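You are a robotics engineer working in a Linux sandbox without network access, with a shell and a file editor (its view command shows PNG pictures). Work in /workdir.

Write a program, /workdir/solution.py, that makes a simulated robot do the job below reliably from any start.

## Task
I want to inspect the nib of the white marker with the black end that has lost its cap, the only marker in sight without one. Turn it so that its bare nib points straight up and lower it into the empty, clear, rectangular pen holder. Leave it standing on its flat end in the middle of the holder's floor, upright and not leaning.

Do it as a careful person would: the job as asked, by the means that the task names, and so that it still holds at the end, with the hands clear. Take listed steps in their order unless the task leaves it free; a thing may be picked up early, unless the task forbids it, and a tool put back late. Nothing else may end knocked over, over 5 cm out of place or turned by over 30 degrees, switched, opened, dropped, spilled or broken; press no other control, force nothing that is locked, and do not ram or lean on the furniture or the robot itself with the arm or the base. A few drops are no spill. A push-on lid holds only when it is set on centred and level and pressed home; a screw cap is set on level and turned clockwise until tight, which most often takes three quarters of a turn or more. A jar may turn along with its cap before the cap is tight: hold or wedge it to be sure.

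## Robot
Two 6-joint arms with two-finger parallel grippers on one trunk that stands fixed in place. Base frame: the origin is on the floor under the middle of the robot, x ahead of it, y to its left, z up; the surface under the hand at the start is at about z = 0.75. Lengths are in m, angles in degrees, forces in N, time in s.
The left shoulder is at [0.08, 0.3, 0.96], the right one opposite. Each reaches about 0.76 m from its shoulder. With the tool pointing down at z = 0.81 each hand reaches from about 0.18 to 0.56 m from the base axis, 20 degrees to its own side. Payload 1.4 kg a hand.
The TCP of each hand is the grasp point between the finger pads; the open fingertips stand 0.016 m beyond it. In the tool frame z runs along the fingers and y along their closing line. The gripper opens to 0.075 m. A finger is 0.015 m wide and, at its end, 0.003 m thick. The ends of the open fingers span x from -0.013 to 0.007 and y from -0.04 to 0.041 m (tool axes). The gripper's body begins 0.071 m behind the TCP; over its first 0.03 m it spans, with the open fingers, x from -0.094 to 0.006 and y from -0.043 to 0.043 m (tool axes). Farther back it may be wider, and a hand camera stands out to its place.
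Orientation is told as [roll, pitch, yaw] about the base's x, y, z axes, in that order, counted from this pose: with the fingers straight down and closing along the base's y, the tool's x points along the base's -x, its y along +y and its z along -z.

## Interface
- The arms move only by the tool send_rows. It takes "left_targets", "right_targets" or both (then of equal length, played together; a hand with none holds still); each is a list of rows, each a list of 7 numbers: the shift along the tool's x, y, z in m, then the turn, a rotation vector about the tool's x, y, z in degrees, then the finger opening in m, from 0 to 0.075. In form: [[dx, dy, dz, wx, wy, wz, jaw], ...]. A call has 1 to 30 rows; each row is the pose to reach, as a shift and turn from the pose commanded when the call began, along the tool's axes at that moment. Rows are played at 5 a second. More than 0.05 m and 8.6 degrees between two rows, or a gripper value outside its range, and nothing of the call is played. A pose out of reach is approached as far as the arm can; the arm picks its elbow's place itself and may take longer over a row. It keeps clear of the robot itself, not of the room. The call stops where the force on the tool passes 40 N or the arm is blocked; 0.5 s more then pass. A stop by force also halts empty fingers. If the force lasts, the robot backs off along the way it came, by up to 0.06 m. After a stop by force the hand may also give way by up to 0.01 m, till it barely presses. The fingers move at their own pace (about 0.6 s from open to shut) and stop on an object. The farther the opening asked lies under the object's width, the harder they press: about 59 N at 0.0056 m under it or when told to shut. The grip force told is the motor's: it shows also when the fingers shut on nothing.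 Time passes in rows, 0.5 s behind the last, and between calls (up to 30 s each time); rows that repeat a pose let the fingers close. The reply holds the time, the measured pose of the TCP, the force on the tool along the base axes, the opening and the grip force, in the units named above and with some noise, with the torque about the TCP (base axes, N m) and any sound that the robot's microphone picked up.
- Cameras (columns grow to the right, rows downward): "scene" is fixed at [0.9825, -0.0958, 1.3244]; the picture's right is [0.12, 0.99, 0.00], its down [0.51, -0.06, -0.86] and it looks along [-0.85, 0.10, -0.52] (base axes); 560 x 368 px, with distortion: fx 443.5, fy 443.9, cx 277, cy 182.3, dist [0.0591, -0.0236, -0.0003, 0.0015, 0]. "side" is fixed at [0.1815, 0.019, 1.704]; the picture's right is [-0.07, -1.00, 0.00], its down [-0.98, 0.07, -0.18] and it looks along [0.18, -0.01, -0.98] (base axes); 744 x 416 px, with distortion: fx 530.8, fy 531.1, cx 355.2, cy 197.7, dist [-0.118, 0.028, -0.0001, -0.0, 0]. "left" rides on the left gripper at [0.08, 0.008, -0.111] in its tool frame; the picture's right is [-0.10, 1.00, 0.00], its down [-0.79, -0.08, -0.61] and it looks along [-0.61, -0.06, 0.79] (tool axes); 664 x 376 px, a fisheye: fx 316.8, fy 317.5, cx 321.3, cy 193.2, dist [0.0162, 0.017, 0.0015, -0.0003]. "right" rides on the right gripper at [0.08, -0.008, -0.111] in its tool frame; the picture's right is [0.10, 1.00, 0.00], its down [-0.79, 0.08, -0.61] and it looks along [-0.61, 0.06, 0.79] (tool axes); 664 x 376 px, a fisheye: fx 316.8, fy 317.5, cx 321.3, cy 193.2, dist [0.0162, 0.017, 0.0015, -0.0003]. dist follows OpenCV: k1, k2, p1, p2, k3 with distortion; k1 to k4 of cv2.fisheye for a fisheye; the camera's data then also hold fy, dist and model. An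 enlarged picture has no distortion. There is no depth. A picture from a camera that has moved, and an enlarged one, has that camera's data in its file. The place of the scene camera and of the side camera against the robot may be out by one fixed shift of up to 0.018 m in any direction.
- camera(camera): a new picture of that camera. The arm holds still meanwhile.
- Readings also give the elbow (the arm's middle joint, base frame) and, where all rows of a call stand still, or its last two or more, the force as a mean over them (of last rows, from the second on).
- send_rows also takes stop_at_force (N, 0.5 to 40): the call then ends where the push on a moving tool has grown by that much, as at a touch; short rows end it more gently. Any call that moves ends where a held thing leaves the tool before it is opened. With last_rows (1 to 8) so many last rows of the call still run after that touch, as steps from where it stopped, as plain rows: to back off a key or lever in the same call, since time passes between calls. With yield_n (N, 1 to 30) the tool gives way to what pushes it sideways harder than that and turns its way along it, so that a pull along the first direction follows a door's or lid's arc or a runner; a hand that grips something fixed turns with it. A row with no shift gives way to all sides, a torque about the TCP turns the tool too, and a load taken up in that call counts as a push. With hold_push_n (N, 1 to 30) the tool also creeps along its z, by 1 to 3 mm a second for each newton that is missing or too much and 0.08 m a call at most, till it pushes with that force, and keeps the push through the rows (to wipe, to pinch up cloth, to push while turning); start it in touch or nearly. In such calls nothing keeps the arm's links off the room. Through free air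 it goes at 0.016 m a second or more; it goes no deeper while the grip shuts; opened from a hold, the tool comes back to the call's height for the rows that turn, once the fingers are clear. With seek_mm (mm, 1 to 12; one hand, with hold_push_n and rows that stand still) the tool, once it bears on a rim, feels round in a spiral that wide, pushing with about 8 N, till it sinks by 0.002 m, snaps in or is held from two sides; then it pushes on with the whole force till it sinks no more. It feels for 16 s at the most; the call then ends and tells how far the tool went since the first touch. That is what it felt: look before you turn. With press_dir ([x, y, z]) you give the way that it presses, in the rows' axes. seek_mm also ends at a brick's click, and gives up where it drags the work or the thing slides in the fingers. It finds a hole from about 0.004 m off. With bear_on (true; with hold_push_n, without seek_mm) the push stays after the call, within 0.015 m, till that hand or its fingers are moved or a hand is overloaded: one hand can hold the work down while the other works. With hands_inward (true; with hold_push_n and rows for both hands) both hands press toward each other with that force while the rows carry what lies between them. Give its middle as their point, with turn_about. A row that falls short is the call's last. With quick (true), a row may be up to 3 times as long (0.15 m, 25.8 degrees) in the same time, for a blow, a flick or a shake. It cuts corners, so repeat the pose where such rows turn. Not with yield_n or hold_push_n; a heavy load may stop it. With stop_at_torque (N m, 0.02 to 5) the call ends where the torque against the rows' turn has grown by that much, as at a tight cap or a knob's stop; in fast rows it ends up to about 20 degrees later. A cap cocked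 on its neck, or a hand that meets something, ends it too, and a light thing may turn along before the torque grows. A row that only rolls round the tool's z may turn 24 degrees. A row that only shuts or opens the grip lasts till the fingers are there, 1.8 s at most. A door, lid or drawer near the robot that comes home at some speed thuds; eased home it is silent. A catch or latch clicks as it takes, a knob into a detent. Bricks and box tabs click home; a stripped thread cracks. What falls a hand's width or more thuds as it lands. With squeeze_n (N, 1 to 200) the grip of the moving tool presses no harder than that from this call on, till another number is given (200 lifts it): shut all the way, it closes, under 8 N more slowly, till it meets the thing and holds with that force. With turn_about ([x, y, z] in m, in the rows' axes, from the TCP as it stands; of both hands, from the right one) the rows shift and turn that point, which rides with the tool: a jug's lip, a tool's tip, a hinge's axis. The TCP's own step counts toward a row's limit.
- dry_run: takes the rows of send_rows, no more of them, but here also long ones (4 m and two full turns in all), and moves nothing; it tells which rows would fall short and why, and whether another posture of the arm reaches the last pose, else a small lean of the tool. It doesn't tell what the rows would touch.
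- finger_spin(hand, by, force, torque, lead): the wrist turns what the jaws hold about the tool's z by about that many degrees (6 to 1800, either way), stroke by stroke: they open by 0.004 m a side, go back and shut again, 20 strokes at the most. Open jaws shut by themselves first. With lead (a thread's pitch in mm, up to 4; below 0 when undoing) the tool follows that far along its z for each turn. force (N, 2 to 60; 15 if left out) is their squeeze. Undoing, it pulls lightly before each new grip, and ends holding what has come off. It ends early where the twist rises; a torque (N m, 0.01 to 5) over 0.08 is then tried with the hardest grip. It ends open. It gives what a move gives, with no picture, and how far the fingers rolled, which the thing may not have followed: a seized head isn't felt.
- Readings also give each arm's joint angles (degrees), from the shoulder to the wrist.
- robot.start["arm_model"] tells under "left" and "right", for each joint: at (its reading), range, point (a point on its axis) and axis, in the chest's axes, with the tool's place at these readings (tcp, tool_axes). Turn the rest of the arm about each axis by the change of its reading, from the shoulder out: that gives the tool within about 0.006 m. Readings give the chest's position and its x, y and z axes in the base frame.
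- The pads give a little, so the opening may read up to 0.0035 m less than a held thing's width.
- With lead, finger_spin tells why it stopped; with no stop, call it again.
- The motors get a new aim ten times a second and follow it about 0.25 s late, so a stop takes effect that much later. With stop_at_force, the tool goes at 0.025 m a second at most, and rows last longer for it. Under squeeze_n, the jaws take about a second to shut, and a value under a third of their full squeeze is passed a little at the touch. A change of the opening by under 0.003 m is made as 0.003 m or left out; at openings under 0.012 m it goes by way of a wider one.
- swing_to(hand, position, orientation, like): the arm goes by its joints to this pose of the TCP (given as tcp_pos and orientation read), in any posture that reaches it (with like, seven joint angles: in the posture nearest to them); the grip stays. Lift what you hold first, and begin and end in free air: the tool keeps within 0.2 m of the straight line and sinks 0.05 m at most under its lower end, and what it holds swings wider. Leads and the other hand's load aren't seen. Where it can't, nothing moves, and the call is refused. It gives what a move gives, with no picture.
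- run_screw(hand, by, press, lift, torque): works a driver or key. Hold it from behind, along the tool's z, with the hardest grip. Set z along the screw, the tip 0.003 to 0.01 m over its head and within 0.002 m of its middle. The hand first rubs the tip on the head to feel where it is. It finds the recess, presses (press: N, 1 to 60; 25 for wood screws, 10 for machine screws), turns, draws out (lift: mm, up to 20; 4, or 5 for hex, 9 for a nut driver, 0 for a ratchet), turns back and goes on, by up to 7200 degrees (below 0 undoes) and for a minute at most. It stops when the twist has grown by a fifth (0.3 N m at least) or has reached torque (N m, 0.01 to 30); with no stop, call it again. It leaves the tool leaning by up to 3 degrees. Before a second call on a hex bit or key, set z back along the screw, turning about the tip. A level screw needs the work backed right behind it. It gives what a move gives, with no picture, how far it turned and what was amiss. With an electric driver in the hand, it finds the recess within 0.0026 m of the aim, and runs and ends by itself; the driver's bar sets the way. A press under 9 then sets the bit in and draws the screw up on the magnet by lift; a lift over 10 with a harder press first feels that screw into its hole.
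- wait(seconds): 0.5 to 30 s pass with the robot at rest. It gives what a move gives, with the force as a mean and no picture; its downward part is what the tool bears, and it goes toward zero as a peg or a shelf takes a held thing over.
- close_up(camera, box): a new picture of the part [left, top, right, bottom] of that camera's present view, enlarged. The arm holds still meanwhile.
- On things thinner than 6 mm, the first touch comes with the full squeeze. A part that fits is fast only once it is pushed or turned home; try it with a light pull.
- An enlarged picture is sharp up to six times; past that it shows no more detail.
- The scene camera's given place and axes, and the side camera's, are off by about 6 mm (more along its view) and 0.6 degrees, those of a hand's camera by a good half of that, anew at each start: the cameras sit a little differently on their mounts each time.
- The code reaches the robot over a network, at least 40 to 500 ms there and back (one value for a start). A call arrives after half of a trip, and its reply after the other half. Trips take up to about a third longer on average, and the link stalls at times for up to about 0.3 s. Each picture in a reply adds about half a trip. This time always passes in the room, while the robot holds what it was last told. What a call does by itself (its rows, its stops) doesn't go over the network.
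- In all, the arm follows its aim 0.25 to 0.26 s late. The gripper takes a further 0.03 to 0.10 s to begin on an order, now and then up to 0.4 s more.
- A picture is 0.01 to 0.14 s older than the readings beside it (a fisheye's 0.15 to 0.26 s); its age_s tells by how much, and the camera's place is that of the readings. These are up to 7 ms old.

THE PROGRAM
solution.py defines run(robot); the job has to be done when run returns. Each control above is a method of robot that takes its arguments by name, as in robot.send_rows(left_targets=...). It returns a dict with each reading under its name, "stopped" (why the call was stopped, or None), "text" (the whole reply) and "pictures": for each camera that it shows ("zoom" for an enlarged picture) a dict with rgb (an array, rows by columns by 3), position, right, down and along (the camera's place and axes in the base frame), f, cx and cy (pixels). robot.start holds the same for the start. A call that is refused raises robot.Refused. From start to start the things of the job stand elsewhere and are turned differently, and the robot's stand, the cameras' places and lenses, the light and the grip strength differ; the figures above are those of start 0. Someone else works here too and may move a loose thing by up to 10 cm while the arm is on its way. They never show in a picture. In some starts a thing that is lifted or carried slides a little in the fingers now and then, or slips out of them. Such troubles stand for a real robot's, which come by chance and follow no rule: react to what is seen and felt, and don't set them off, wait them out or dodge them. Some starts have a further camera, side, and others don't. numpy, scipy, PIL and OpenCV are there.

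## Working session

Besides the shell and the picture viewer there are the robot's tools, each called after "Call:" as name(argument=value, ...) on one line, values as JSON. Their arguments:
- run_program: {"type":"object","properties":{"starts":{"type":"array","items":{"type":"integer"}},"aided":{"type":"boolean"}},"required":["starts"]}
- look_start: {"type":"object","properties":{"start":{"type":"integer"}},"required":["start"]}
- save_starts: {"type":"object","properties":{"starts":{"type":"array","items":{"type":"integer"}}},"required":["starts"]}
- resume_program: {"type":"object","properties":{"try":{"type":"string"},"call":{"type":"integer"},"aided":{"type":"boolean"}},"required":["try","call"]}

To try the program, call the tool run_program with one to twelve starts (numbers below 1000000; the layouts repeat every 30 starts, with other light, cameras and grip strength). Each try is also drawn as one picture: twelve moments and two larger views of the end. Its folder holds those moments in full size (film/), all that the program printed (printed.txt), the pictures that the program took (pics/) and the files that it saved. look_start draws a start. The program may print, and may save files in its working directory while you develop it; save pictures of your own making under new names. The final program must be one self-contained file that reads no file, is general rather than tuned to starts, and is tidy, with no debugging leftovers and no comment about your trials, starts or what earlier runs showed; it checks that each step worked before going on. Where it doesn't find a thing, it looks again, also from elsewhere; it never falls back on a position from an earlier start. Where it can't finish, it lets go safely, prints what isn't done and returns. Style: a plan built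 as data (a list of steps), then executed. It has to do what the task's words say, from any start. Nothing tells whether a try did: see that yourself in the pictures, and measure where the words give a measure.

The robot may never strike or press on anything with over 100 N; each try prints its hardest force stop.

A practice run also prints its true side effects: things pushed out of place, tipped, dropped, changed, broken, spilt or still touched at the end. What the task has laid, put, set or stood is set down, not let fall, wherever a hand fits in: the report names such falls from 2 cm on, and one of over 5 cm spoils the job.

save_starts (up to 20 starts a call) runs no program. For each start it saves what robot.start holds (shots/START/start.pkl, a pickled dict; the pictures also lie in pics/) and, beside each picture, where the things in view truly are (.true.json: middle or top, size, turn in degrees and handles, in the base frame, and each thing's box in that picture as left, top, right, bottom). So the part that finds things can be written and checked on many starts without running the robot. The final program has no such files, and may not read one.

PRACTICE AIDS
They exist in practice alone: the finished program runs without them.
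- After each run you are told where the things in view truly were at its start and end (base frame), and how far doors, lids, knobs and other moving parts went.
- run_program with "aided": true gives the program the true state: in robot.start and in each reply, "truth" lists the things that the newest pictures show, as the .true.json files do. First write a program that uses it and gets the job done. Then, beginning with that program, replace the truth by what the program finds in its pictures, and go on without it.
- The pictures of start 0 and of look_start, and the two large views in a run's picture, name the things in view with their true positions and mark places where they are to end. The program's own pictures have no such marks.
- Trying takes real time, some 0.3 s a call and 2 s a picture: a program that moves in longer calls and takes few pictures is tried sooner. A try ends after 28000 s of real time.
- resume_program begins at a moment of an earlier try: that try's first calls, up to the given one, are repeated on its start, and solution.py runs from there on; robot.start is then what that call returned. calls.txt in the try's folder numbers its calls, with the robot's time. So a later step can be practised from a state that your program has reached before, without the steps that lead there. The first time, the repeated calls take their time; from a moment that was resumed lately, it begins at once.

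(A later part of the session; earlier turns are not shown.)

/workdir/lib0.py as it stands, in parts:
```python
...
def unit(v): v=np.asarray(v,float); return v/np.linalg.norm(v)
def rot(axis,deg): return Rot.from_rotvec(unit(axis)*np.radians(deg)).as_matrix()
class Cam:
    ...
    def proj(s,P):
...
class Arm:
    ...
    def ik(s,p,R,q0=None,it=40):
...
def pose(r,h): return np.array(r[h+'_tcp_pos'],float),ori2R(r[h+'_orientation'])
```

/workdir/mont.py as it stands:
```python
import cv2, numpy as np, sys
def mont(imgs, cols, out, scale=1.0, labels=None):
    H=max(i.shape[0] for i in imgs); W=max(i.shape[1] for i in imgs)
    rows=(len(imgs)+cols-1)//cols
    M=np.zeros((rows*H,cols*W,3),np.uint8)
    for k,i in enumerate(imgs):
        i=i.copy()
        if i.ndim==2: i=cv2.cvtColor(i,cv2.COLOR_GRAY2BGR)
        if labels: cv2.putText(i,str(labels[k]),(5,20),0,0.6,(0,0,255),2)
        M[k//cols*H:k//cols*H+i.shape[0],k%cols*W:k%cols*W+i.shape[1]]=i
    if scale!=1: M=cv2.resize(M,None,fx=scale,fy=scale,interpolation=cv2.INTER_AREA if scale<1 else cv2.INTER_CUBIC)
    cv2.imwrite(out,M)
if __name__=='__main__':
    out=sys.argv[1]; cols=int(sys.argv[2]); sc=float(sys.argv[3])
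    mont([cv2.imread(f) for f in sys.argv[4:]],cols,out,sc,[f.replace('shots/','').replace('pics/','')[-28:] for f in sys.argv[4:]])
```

View /workdir/view/a.png

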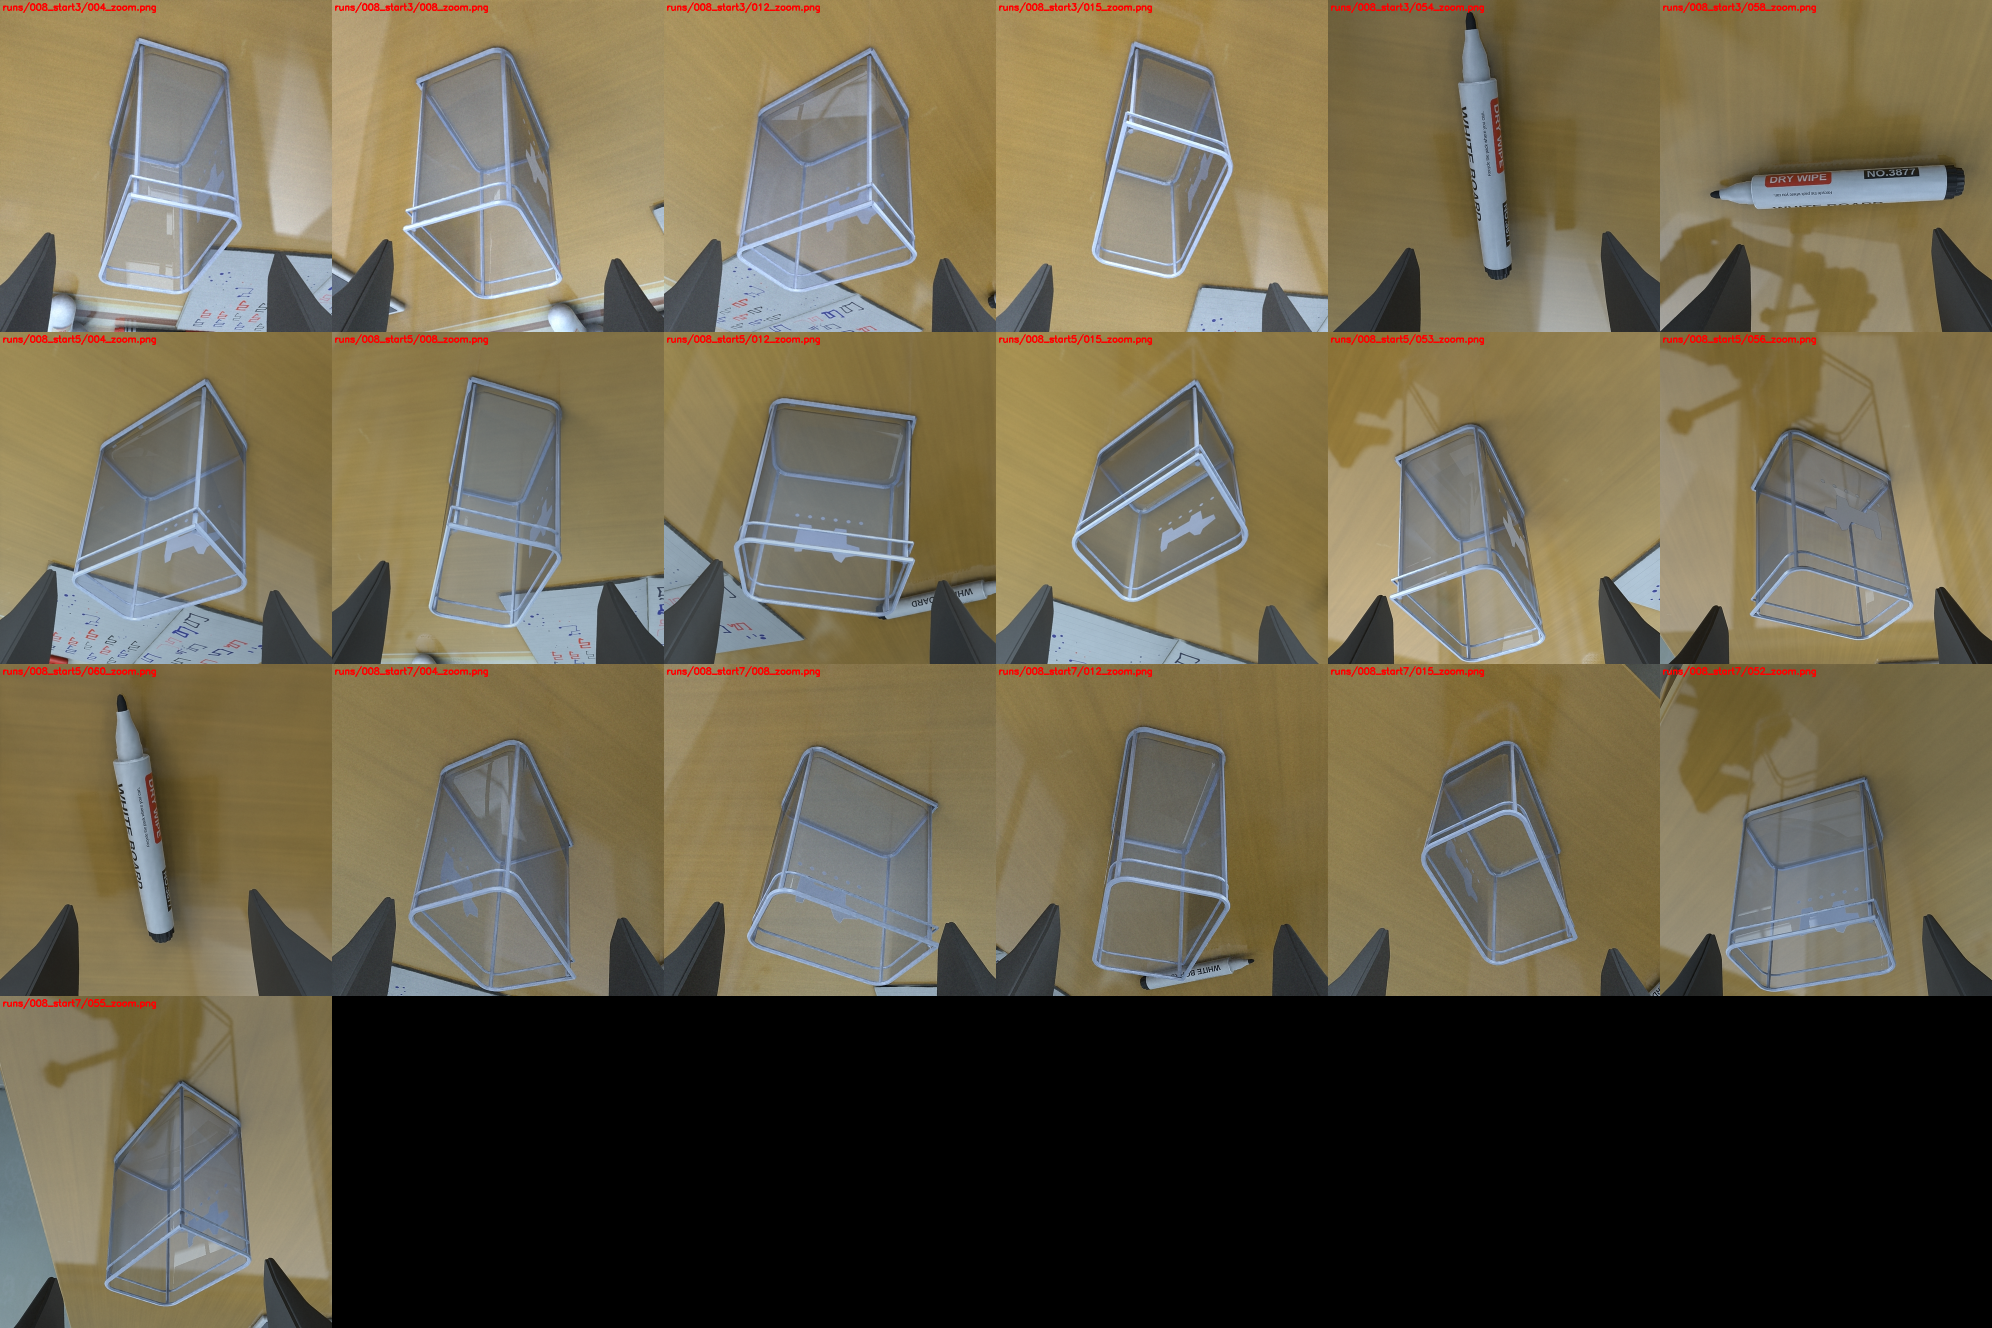

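```bash
cd /workdir; cat > fr.py <<'E'
from lib0 import *
np.set_printoptions(precision=2,suppress=True,linewidth=200)
for s in (3,7):
    L=pickle.load(open(f'runs/008_start{s}/log.pkl','rb')); st=pickle.load(open(f'shots/{s}/start.pkl','rb')); a=Arm(st,'right')
    prev=None
    for tag,x,Q in L:
        if tag in('small','move'):
            qm=np.array(x['right_joint angles'])[a.idx]; p,R=pose(x,'right'); q2,_=a.ik(p,R,qm)
            if prev is not None and abs(Q['right']-prev[0]).max()>0 and (s==3 or tag=='move'): print(tag[0],'dcmd',Q['right']-prev[0],'dq',q2-prev[1],'lag',Q['right']-q2,'F',x['right_ft_force'], (q2-qm).round(1) if tag=='move' else '')
            prev=(Q['right'],q2)
E
python3 fr.py
```

```text
m dcmd [ 13.47  -6.62  24.67 -18.06  -0.    -0.  ] dq [ 13.1   -6.35  23.61 -17.75  -0.2    0.  ] lag [ 0.15 -0.76  0.71 -0.75 -0.07  0.06] F [4.2, 0.4, 1.1] [ 0.   0.  -0.  -0.   0.1  0. ]
m dcmd [ 10.06   7.67 -10.37  11.04  18.91  47.27] dq [10.02  6.1  -8.78  9.5  18.34 46.82] lag [ 0.19  0.81 -0.88  0.79  0.49  0.51] F [-2.5, -1.6, -0.2] [-0.1 -0.1 -0.  -0.1  0.  -0. ]
m dcmd [-20.13  -0.     0.     0.   -37.82 -94.54] dq [-19.86   0.44  -0.57   0.57 -37.07 -93.8 ] lag [-0.07  0.37 -0.31  0.23 -0.25 -0.23] F [-1.8, 2.1, 0.4] [-0.  -0.   0.   0.  -0.1 -0. ]
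m dcmd [ 10.06  12.29 -27.95  22.32  18.91  47.27] dq [  9.78  12.31 -28.11  22.55  18.27  46.52] lag [ 0.21  0.35 -0.15 -0.    0.39  0.52] F [-4.9, -1.5, -1.5] [-0.  -0.   0.1 -0.1  0.  -0. ]
m dcmd [ -0.   -11.68  22.6  -30.92  -0.     0.  ] dq [  0.14 -10.71  22.08 -30.47   0.25   0.45] lag [ 0.06 -0.62  0.36 -0.45  0.14  0.07] F [8.0, 1.4, 0.9] [ 0.  -0.   0.1 -0.1  0.1  0. ]
s dcmd [ 0.02 -0.04  0.19  0.03 -0.16  0.11] dq [ 0.03 -0.03  0.39 -0.36  0.02  0.03] lag [ 0.05 -0.63  0.17 -0.06 -0.04  0.15] F [5.2, 1.5, 0.4] 
s dcmd [ 0.39  0.57 -0.42 -0.76 -0.37  0.02] dq [ 0.23  0.09 -0.1  -0.19 -0.24  0.11] lag [ 0.21 -0.15 -0.15 -0.63 -0.17  0.06] F [-1.3, -1.1, -0.6] 
s dcmd [-1.74 -0.33 -1.87 -1.1  -0.82 -0.47] dq [-1.25 -0.08 -1.26 -1.66 -0.38 -0.13] lag [-0.28 -0.39 -0.77 -0.07 -0.61 -0.28] F [0.4, 2.0, -2.5] 
s dcmd [ 0.06  0.31 -0.04  0.41 -0.2   0.11] dq [-0.08  0.06 -0.3   0.25 -0.44 -0.07] lag [-0.14 -0.14 -0.5   0.1  -0.37 -0.11] F [-1.2, 0.4, -1.9] 
s dcmd [ 0.27  0.06 -0.45 -0.55 -0.27  0.13] dq [ 0.08  0.11 -1.15  0.04 -0.31 -0.02] lag [ 0.05 -0.19  0.2  -0.5  -0.33  0.04] F [-0.8, -0.1, 0.2] 
s dcmd [-0.76 -0.31 -0.24  0.81  0.32  0.53] dq [-0.47 -0.07  0.07  0.29  0.09  0.44] lag [-0.23 -0.44 -0.1   0.03 -0.1   0.13] F [1.4, 0.1, -0.8] 
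s dcmd [-0.1  -0.04  0.24  0.45 -0.38  0.45] dq [-0.12 -0.01  0.02  0.18 -0.25  0.23] lag [-0.21 -0.47  0.11  0.29 -0.23  0.35] F [2.7, 0.4, -0.5] 
s dcmd [ 0.4   0.47  0.16 -0.19  0.87  1.18] dq [0.17 0.02 0.3  0.05 0.38 1.08] lag [ 0.02 -0.01 -0.03  0.05  0.27  0.45] F [0.2, 0.1, -0.4] 
s dcmd [ 1.35  1.97  0.54 -1.81 -0.01  0.98] dq [ 1.26  1.36  0.36 -1.57  0.12  1.15] lag [ 0.12  0.6   0.15 -0.19  0.14  0.29] F [-1.9, -1.6, 0.4] 
s dcmd [-0.19  0.12  0.13  0.21 -0.36 -0.2 ] dq [-0.    0.12  0.03 -0.05 -0.01  0.  ] lag [-0.08  0.59  0.25  0.07 -0.21  0.09] F [0.1, -1.0, 1.0] 
s dcmd [-0.13 -0.7   1.04 -0.3   0.2  -0.16] dq [-0.13  0.01  1.01 -0.02  0.03  0.  ] lag [-0.07 -0.12  0.28 -0.2  -0.05 -0.07] F [-0.9, -0.2, -0.4] 
s dcmd [ 1.19  1.98  0.95 -3.31  0.08  1.03] dq [ 0.94  1.49  0.59 -2.82  0.03  0.77] lag [ 0.17  0.37  0.64 -0.69 -0.01  0.18] F [-0.7, -0.5, 1.7] 
s dcmd [ 0.15 -0.19  0.55 -0.4  -0.2   0.28] dq [ 0.14  0.03  0.32 -0.18 -0.18  0.21] lag [ 0.18  0.15  0.87 -0.91 -0.02  0.25] F [1.0, -0.1, 1.6] 
s dcmd [ 0.01  1.2   0.11 -0.38 -0.23 -0.65] dq [ 0.01  0.83  0.74 -0.95 -0.04 -0.14] lag [ 0.19  0.53  0.24 -0.34 -0.21 -0.27] F [0.7, -0.2, 1.4] 
s dcmd [-0.96  0.95  0.87  1.94 -1.13  2.53] dq [-0.48  0.85  0.63  1.38 -1.04  2.07] lag [-0.29  0.62  0.48  0.22 -0.3   0.19] F [2.5, 1.9, 2.2] 
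s dcmd [-0.04  0.47 -0.13 -0.22  0.07  0.31] dq [-0.12  0.57  0.1   0.02 -0.03  0.11] lag [-0.22  0.52  0.25 -0.01 -0.2   0.39] F [-1.8, -0.5, 0.7] 
s dcmd [ 0.05 -0.35 -0.8  -0.84  0.3   0.59] dq [-0.04 -0.04 -0.3  -0.35  0.02  0.82] lag [-0.13  0.21 -0.26 -0.51  0.08  0.17] F [-3.8, -0.7, -1.1] 
s dcmd [-0.12 -1.61  1.31 -1.92 -1.07  0.93] dq [-0.13 -0.66  0.78 -2.14 -0.84  0.82] lag [-0.12 -0.75  0.27 -0.29 -0.14  0.29] F [4.0, 2.2, -0.1] 
s dcmd [-0.34  0.12 -0.17  0.03 -0.02  0.06] dq [-0.36 -0.06  0.07 -0.02 -0.13 -0.05] lag [-0.1  -0.57  0.03 -0.24 -0.04  0.4 ] F [2.8, 0.5, -0.2] 
s dcmd [ 0.21 -0.46  0.85  0.44  0.51  0.7 ] dq [ 0.17 -0.36  0.46  0.23  0.34  0.87] lag [-0.06 -0.67  0.42 -0.03  0.13  0.22] F [3.9, 1.5, 0.2] 
s dcmd [ 0.59  1.27  0.11 -2.14 -0.2  -1.15] dq [ 0.43  0.11  0.29 -1.74  0.05 -0.52] lag [ 0.1   0.49  0.24 -0.43 -0.12 -0.41] F [-5.5, -1.4, 0.4] 
s dcmd [-0.21  0.08 -0.17 -0.31 -0.31  0.08] dq [-0.07  0.22 -0.03 -0.08 -0.1  -0.14] lag [-0.05  0.35  0.1  -0.66 -0.33 -0.19] F [-3.6, -1.2, -0.4] 
s dcmd [ 0.11  0.79 -0.01  0.63  0.84  0.69] dq [-0.04  0.44  0.13 -0.09  0.12  0.35] lag [ 0.11  0.71 -0.03  0.05  0.39  0.15] F [-0.5, 0.1, 1.3] 
s dcmd [-1.77  1.84  0.51  0.64  0.56  0.57] dq [-1.52  1.74  0.45  0.37  0.58  0.44] lag [-0.15  0.81  0.03  0.31  0.37  0.29] F [-0.1, 0.4, 1.3] 
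m dcmd [-11.91  -9.83 -12.21  24.26   1.98  -8.66] dq [-11.95  -8.28 -11.78  24.32   2.07  -8.09] lag [-0.1  -0.75 -0.4   0.25  0.28 -0.28] F [0.0, -1.3, -2.7] [ 0.  -0.1  0.1 -0.1  0.  -0. ]
m dcmd [ 22.28  -1.23  18.13 -16.91  -0.01  -0.01] dq [ 22.25  -1.27  17.28 -16.71  -0.15   0.32] lag [-0.03 -0.53  0.37 -0.34  0.12 -0.39] F [3.7, 0.9, -0.4] [-0.1 -0.  -0.   0.  -0.  -0. ]
m dcmd [  9.38   7.6  -11.    11.51  18.71  46.58] dq [  9.28   6.57 -10.21  11.08  18.55  45.88] lag [ 0.08  0.5  -0.42  0.09  0.29  0.31] F [-5.0, -3.2, -2.0] [-0.  -0.   0.1  0.  -0.1 -0. ]
m dcmd [-18.77  -0.02   0.02   0.   -37.43 -93.18] dq [-18.64   0.33  -0.4    0.16 -37.05 -92.78] lag [-0.05  0.15  0.   -0.07 -0.09 -0.08] F [0.7, 0.9, 0.7] [-0.1  0.1 -0.   0.1 -0.  -0. ]
m dcmd [  9.39  13.7  -31.2   24.39  18.72  46.6 ] dq [  9.06  13.23 -30.77  24.11  18.16  46.13] lag [ 0.29  0.62 -0.43  0.21  0.47  0.38] F [-8.1, -4.6, -2.7] [ 0.   0.  -0.1  0.1  0.   0. ]
m dcmd [ -0.   -12.77  25.39 -32.61  -0.     0.  ] dq [  0.23 -11.39  24.54 -31.85   0.43   0.5 ] lag [ 0.06 -0.76  0.42 -0.55  0.03 -0.12] F [4.9, 0.8, 1.7] [-0.1 -0.1  0.   0.  -0.   0. ]
m dcmd [-20.72 -15.44  -4.6   22.26   1.98  -8.65] dq [-20.4  -13.84  -4.05  22.28   2.38  -8.04] lag [-0.39 -0.74 -0.55  0.4   0.04 -0.36] F [-1.1, 1.0, -1.9] [-0.   0.   0.1 -0.   0.1  0.1]
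```

```bash
cd /workdir; cat > hm.py <<'E'
# bundle adjustment of the holder's wire model
from lib0 import *
from mont import mont
from scipy.ndimage import gaussian_filter1d, uniform_filter1d
import glob,json
np.set_printoptions(precision=2,suppress=True,linewidth=200)
def loop(x0,x1,y0,y1,r,z):
    P=[];T=[]
    for a,b,n in (((x0+.003,y0),(x1-r,y0),14),((x1,y0+r),(x1,y1-r),8),((x1-r,y1),(x0+r,y1),14),((x0,y1-r),(x0,y0+.003),8)):
        a=np.array(a);b=np.array(b)
        for t in (np.arange(n)+.5)/n: P.append([*(a+(b-a)*t),z]);T.append([*unit(b-a),0])
    for cx,cy,a0 in ((x1-r,y0+r,-90),(x1-r,y1-r,0),(x0+r,y1-r,90)):
        for a in np.radians(a0+np.array([25,65])): P.append([cx+r*np.cos(a),cy+r*np.sin(a),z]);T.append([-np.sin(a),np.cos(a),0])
    return P,T
def model(m):
    m=m/1000; P=[];T=[];K=[]
    for k in range(3):
        p,t=loop(*m[6*k:6*k+6]);P+=p;T+=t;K+=[k]*len(p)
    for k in range(4):
        a=np.r_[m[18+4*k:20+4*k],0.01];b=np.r_[m[20+4*k:22+4*k],0.09]
        for t in np.linspace(0,1,14): P.append(a+(b-a)*t);T.append(unit(b-a));K.append(3+k)
    return np.array(P),np.array(T),np.array(K)
m0=np.array([-40.5,40.5,-26,26,8,100.5, -40.5,40.5,-26,26,8,92, -40.5,40.5,-26,26,8,1.5]+[v for sx,sy in((-1,-1),(1,-1),(1,1),(-1,1)) for v in (38*sx,23.5*sy)*2],float)
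def feat(rgb):
    f=rgb.astype(np.float32); return (f[...,2]-0.6*f[...,0])/np.median(f.max(2))
def profiles(cam,F,P,T,reach,step):
    N=np.cross(T,P-cam.p);N/=np.linalg.norm(N,axis=1)[:,None]
    t=np.arange(-reach,reach+step/2,step)
    acc=0
    for s in(-.0012,0,.0012):
        u=cam.proj((P+s*T)[:,None]+N[:,None]*t[None,:,None]).astype(np.float32)
        acc=acc+cv2.remap(F,u[...,0],u[...,1],cv2.INTER_LINEAR,borderMode=cv2.BORDER_REPLICATE)/3
    return acc,t,N
def ridge(pr,step):
    a=gaussian_filter1d(pr,.0005/step,axis=1); k=int(round(.0018/step))
    l=np.roll(a,k,1);r=np.roll(a,-k,1)
    R=a-0.35*np.minimum(l,r)-0.65*np.maximum(l,r); R[:,:k]=0;R[:,-k:]=0
    return np.tanh(np.maximum(R,0)/0.15)
def em(V,t,J,d,sig,prior,d0=0):
    for s in sig:
        w=V*np.exp(-.5*((t[None]-(J@d)[:,None])/s)**2); W=w.sum(1)*(t[1]-t[0])/s+1e-9
        mu=(w*t).sum(1)/(w.sum(1)+1e-9); W=W/(W+0.15)/s**2*0.2
        d=np.linalg.solve(J.T@(J*W[:,None])+np.diag(prior**-2.),J.T@(W*mu)-d0*prior**-2.)
    return d,mu,W
def score(V,t,J,D):
    k=np.clip(np.round((D@J.T-t[0])/(t[1]-t[0])).astype(int),0,len(t)-1)
    return V[np.arange(len(V))[None],k].mean(1)
c0=np.array([0,0,.05])
def fit(cam,F,R,p,m,coarse=True):
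    rng=np.random.default_rng(0); P0,T0,K=model(m); prior=np.r_[[.008]*3,[.06]*3]
    for it in range(4):
        P=P0@R.T+p;T=T0@R.T;c=R@c0+p
        big=it==0 and coarse; step=.0005 if big else .0002
        pr,t,N=profiles(cam,F,P,T,.03 if big else .006,step);V=ridge(pr,step)
        J=np.c_[N,np.cross(P-c,N)]
        if big:
            D=rng.normal(size=(10000,6))*prior; s=score(gaussian_filter1d(V,.0015/step,axis=1),t,J,D)
            C=np.array([em(V,t,J,d,[.002,.0015,.001,.001,.0007,.0007],prior)[0] for d in D[np.argsort(-s)[:20]]]); d=C[np.argmax(score(V,t,J,C))]
        else: d,mu,W=em(V**2,t,J,np.zeros(6),[.001,.0007,.0005,.0005,.0005,.0005],prior)
        Q=Rot.from_rotvec(d[3:]).as_matrix(); p=Q@(p-c)+c+d[:3];R=Q@R
    return R,p,score(V,t,J,d[None])[0],(J,mu-J@d,W,N,K)
if __name__=='__main__':
    views=[]
    for s in (3,5,7):
        L=pickle.load(open(f'runs/008_start{s}/log.pkl','rb'))
        for tag,x,Q in L:
            if tag!='zoom':continue
            h=[t for t in x['truth'] if t['name']=='pen holder']
            if not h: continue
            cam=Cam(x['pictures']['zoom']);u=cam.proj(np.array(h[0]['centre']))
            if abs(u-332).max()>120: continue
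            views.append([cam,feat(cam.rgb),rot([0,0,1],h[0]['yaw']),np.array(h[0]['centre'])*[1,1,0]+[0,0,.75],s])
    m=m0.copy(); st=[(v[2],v[3]) for v in views]
    for it in range(12):
        A=np.eye(len(m))*0.02;b=(m0-m)*0.02
        for k in (0,1,2,3,5,17): A[k,k]+=0.5; b[k]+=0.5*(m0[k]-m[k])
        P0=model(m)[0]; dP=np.array([model(m+np.eye(len(m))[k]*1e-2)[0]-P0 for k in range(len(m))])/1e-2
        sc=[]
        for i,v in enumerate(views):
            R,p,s,(J,r,W,N,K)=fit(v[0],v[1],*(st[i] if it%4 else v[2:4]),m,it%4==0); st[i]=(R,p); sc.append(s)
            G=np.einsum('kij,ij->ik',dP,N@R); W=W*0.3
            Hh=np.linalg.inv(J.T@(J*W[:,None])+np.diag(np.r_[[.006]*3,[.06]*3]**-2.)); GJ=G.T@(J*W[:,None])
            dd=np.r_[p+R@c0-v[3]-c0,Rot.from_matrix(R@v[2].T).as_rotvec()]
            A+=G.T@(G*W[:,None])-GJ@Hh@GJ.T; b+=G.T@(W*r)-GJ@Hh@(J.T@(W*r)-dd*np.r_[[.006]*3,[.06]*3]**-2.)
        m=m+1.5*np.linalg.solve(A,b); print(it,np.mean(sc).round(3),np.min(sc).round(2))
    print(m[:18].reshape(3,6));print(m[18:].reshape(4,4)); np.save('hm.npy',m)
    out=[]
    for v,(R,p),s in zip(views,st,sc):
        print(v[4],round(s,2),(p+R@c0-v[3]-c0)*1000,Rot.from_matrix(R@v[2].T).as_rotvec(degrees=True))
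        im=v[0].rgb[...,::-1].copy()
        for u in v[0].proj(model(m)[0]@R.T+p): cv2.circle(im,(int(u[0]*16),int(u[1]*16)),24,(0,0,255),-1,cv2.LINE_AA,4)
        out.append(im[40:640,100:600])
    mont([out[i] for i in (0,2,5,9,12,13)],3,'view/a.png')
E
time python3 hm.py
```

```text
0 0.801 0.68
1 0.878 0.79
2 0.881 0.8
3 0.882 0.8
4 0.882 0.8
5 0.882 0.8
6 0.882 0.8
7 0.882 0.8
8 0.882 0.8
9 0.882 0.8
10 0.882 0.8
11 0.882 0.8
[[-40.69  40.72 -26.69  25.9    9.07 101.79]
 [-40.56  40.69 -26.58  25.92   8.76  91.64]
 [-40.67  41.   -26.87  26.02   9.13   3.31]]
[[-38.2  -24.22 -37.89 -23.97]
 [ 38.07 -24.19  37.79 -24.2 ]
 [ 38.43  22.97  38.01  22.78]
 [-37.84  23.28 -37.62  23.25]]
3 0.82 [-2.55 -2.63 -3.41] [-2.88  1.53  3.9 ]
3 0.89 [-4.17 -3.62 -0.89] [-2.86  2.61  3.82]
3 0.89 [-0.49 -2.47 -2.9 ] [-1.9   0.44  3.91]
3 0.92 [-3.47 -5.19  0.66] [-1.96  1.85  4.43]
5 0.87 [-1.68 -2.02 -4.65] [ 1.96  1.67 -3.86]
5 0.89 [-0.99 -2.32 -4.54] [ 1.77  0.29 -4.08]
5 0.92 [-0.76 -3.62 -4.21] [ 1.16  2.83 -3.95]
5 0.92 [-3.5  -1.79 -2.66] [ 0.87  1.47 -4.21]
5 0.89 [ -2.78 -13.57   9.71] [-3.86  0.36  1.71]
5 0.82 [  0.27 -10.91  11.79] [-3.29  0.39  1.98]
7 0.92 [ 1.6   3.59 13.45] [ 3.23 -2.   -6.36]
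7 0.86 [ 3.17  9.13 12.71] [ 3.92 -3.73 -6.16]
7 0.94 [ 1.81 -3.74  9.25] [ 1.24 -0.58 -6.46]
7 0.92 [4.38 6.66 8.91] [ 1.72 -2.36 -6.51]
7 0.84 [  5.39 -19.94  11.17] [-0.71 -3.62 -1.63]
7 0.8 [  5.94 -18.2    8.78] [-0.56 -4.09 -1.22]
real	0m7.833s
user	0m11.052s
sys	0m0.522s
```

View /workdir/view/a.png

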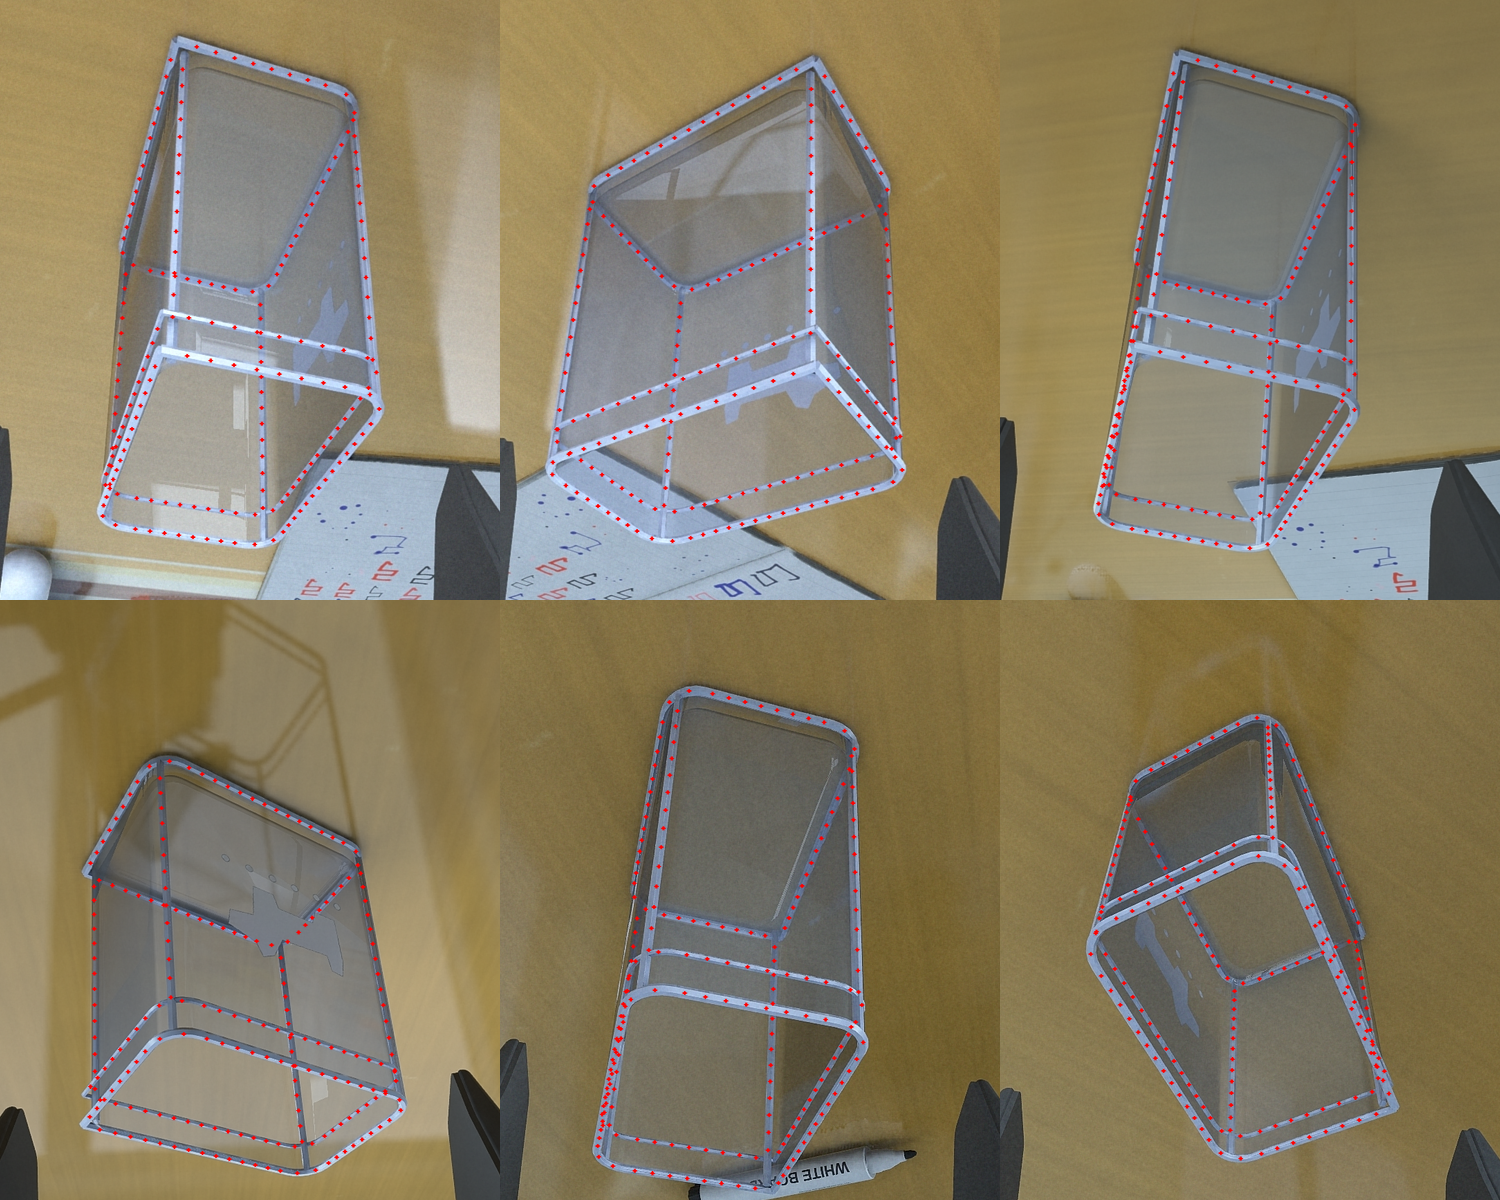

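```bash
cd /workdir
cat > mp.py <<'E'
from lib0 import *
from mont import mont
import json,glob
out=[]
def load(f):
    p=json.load(open(f[:-4]+'.json')); p['rgb']=cv2.imread(f)[...,::-1].copy(); return Cam(p)
for f,M in (('runs/008_start3/pics/058_zoom.png',[.407,.087]),('runs/008_start3/pics/054_zoom.png',[.407,.087]),('runs/004_start0/pics/001_zoom.png',[.457,.087])):
    c=load(f); F=c.rgb[...,2]-0.6*c.rgb[...,0]
    def rect(M,az,s=10000):
        a=rot([0,0,1],az)
        x,y=np.meshgrid(np.arange(1400)/s-.07,np.arange(300)/s-.015)
        u=c.proj(np.r_[M,.7585]+x[...,None]*a[:,0]+y[...,None]*a[:,1]).astype(np.float32)
        return cv2.remap(c.rgb,u[...,0],u[...,1],cv2.INTER_CUBIC),x,y,a
    az=-167;M=np.array(M)
    for it in range(4):
        im,x,y,a=rect(M,az,10000 if it>1 else 6000) if 0 else rect(M,az)
        m=(im[...,2].astype(float)-im[...,0]>-25); m=cv2.morphologyEx(m.astype(np.uint8),cv2.MORPH_CLOSE,np.ones((61,61),np.uint8))>0
        k=m&(abs(x)<.035); g=np.polyfit(x[k],y[k],1); az+=np.degrees(g[0]); xs=x[0][m[130:170].any(0)]
        M=M+a[:2,1]*g[1]+(it>1)*a[:2,0]*(xs.min()+xs.max())/2
    im=rect(M,az)[0][...,::-1].copy()
    for g in range(60,1400,100): cv2.line(im,(g,0),(g,40),(0,0,255),1); cv2.putText(im,str((g-60)//10),(g,55),0,.5,(0,0,255))
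    for g in (65,235): cv2.line(im,(0,g),(100,g),(0,255,0),1)
    out.append(im)
mont(out,1,'view/a.png')
# mean finger pictures
o=[]
for h in('left','right'):
    ims=[cv2.imread(f'shots/{s}/pics/000_{h}.png') for s in range(30)]
    print([(lambda p:(p['f'],p['cx'],p['cy']))(json.load(open(f'shots/{s}/pics/000_{h}.json'))) for s in range(6)])
    o+= [ims[k][110:330,130:530] for k in (3,5,7,9)]
mont(o,4,'view/b.png',1.2)
E
python3 mp.py
```

```text
[(316.8, 321.3, 193.2), (316.8, 321.3, 193.2), (316.8, 321.3, 193.2), (316.8, 321.3, 193.2), (316.8, 321.3, 193.2), (316.8, 321.3, 193.2)]
[(316.8, 321.3, 193.2), (316.8, 321.3, 193.2), (316.8, 321.3, 193.2), (316.8, 321.3, 193.2), (316.8, 321.3, 193.2), (316.8, 321.3, 193.2)]
```

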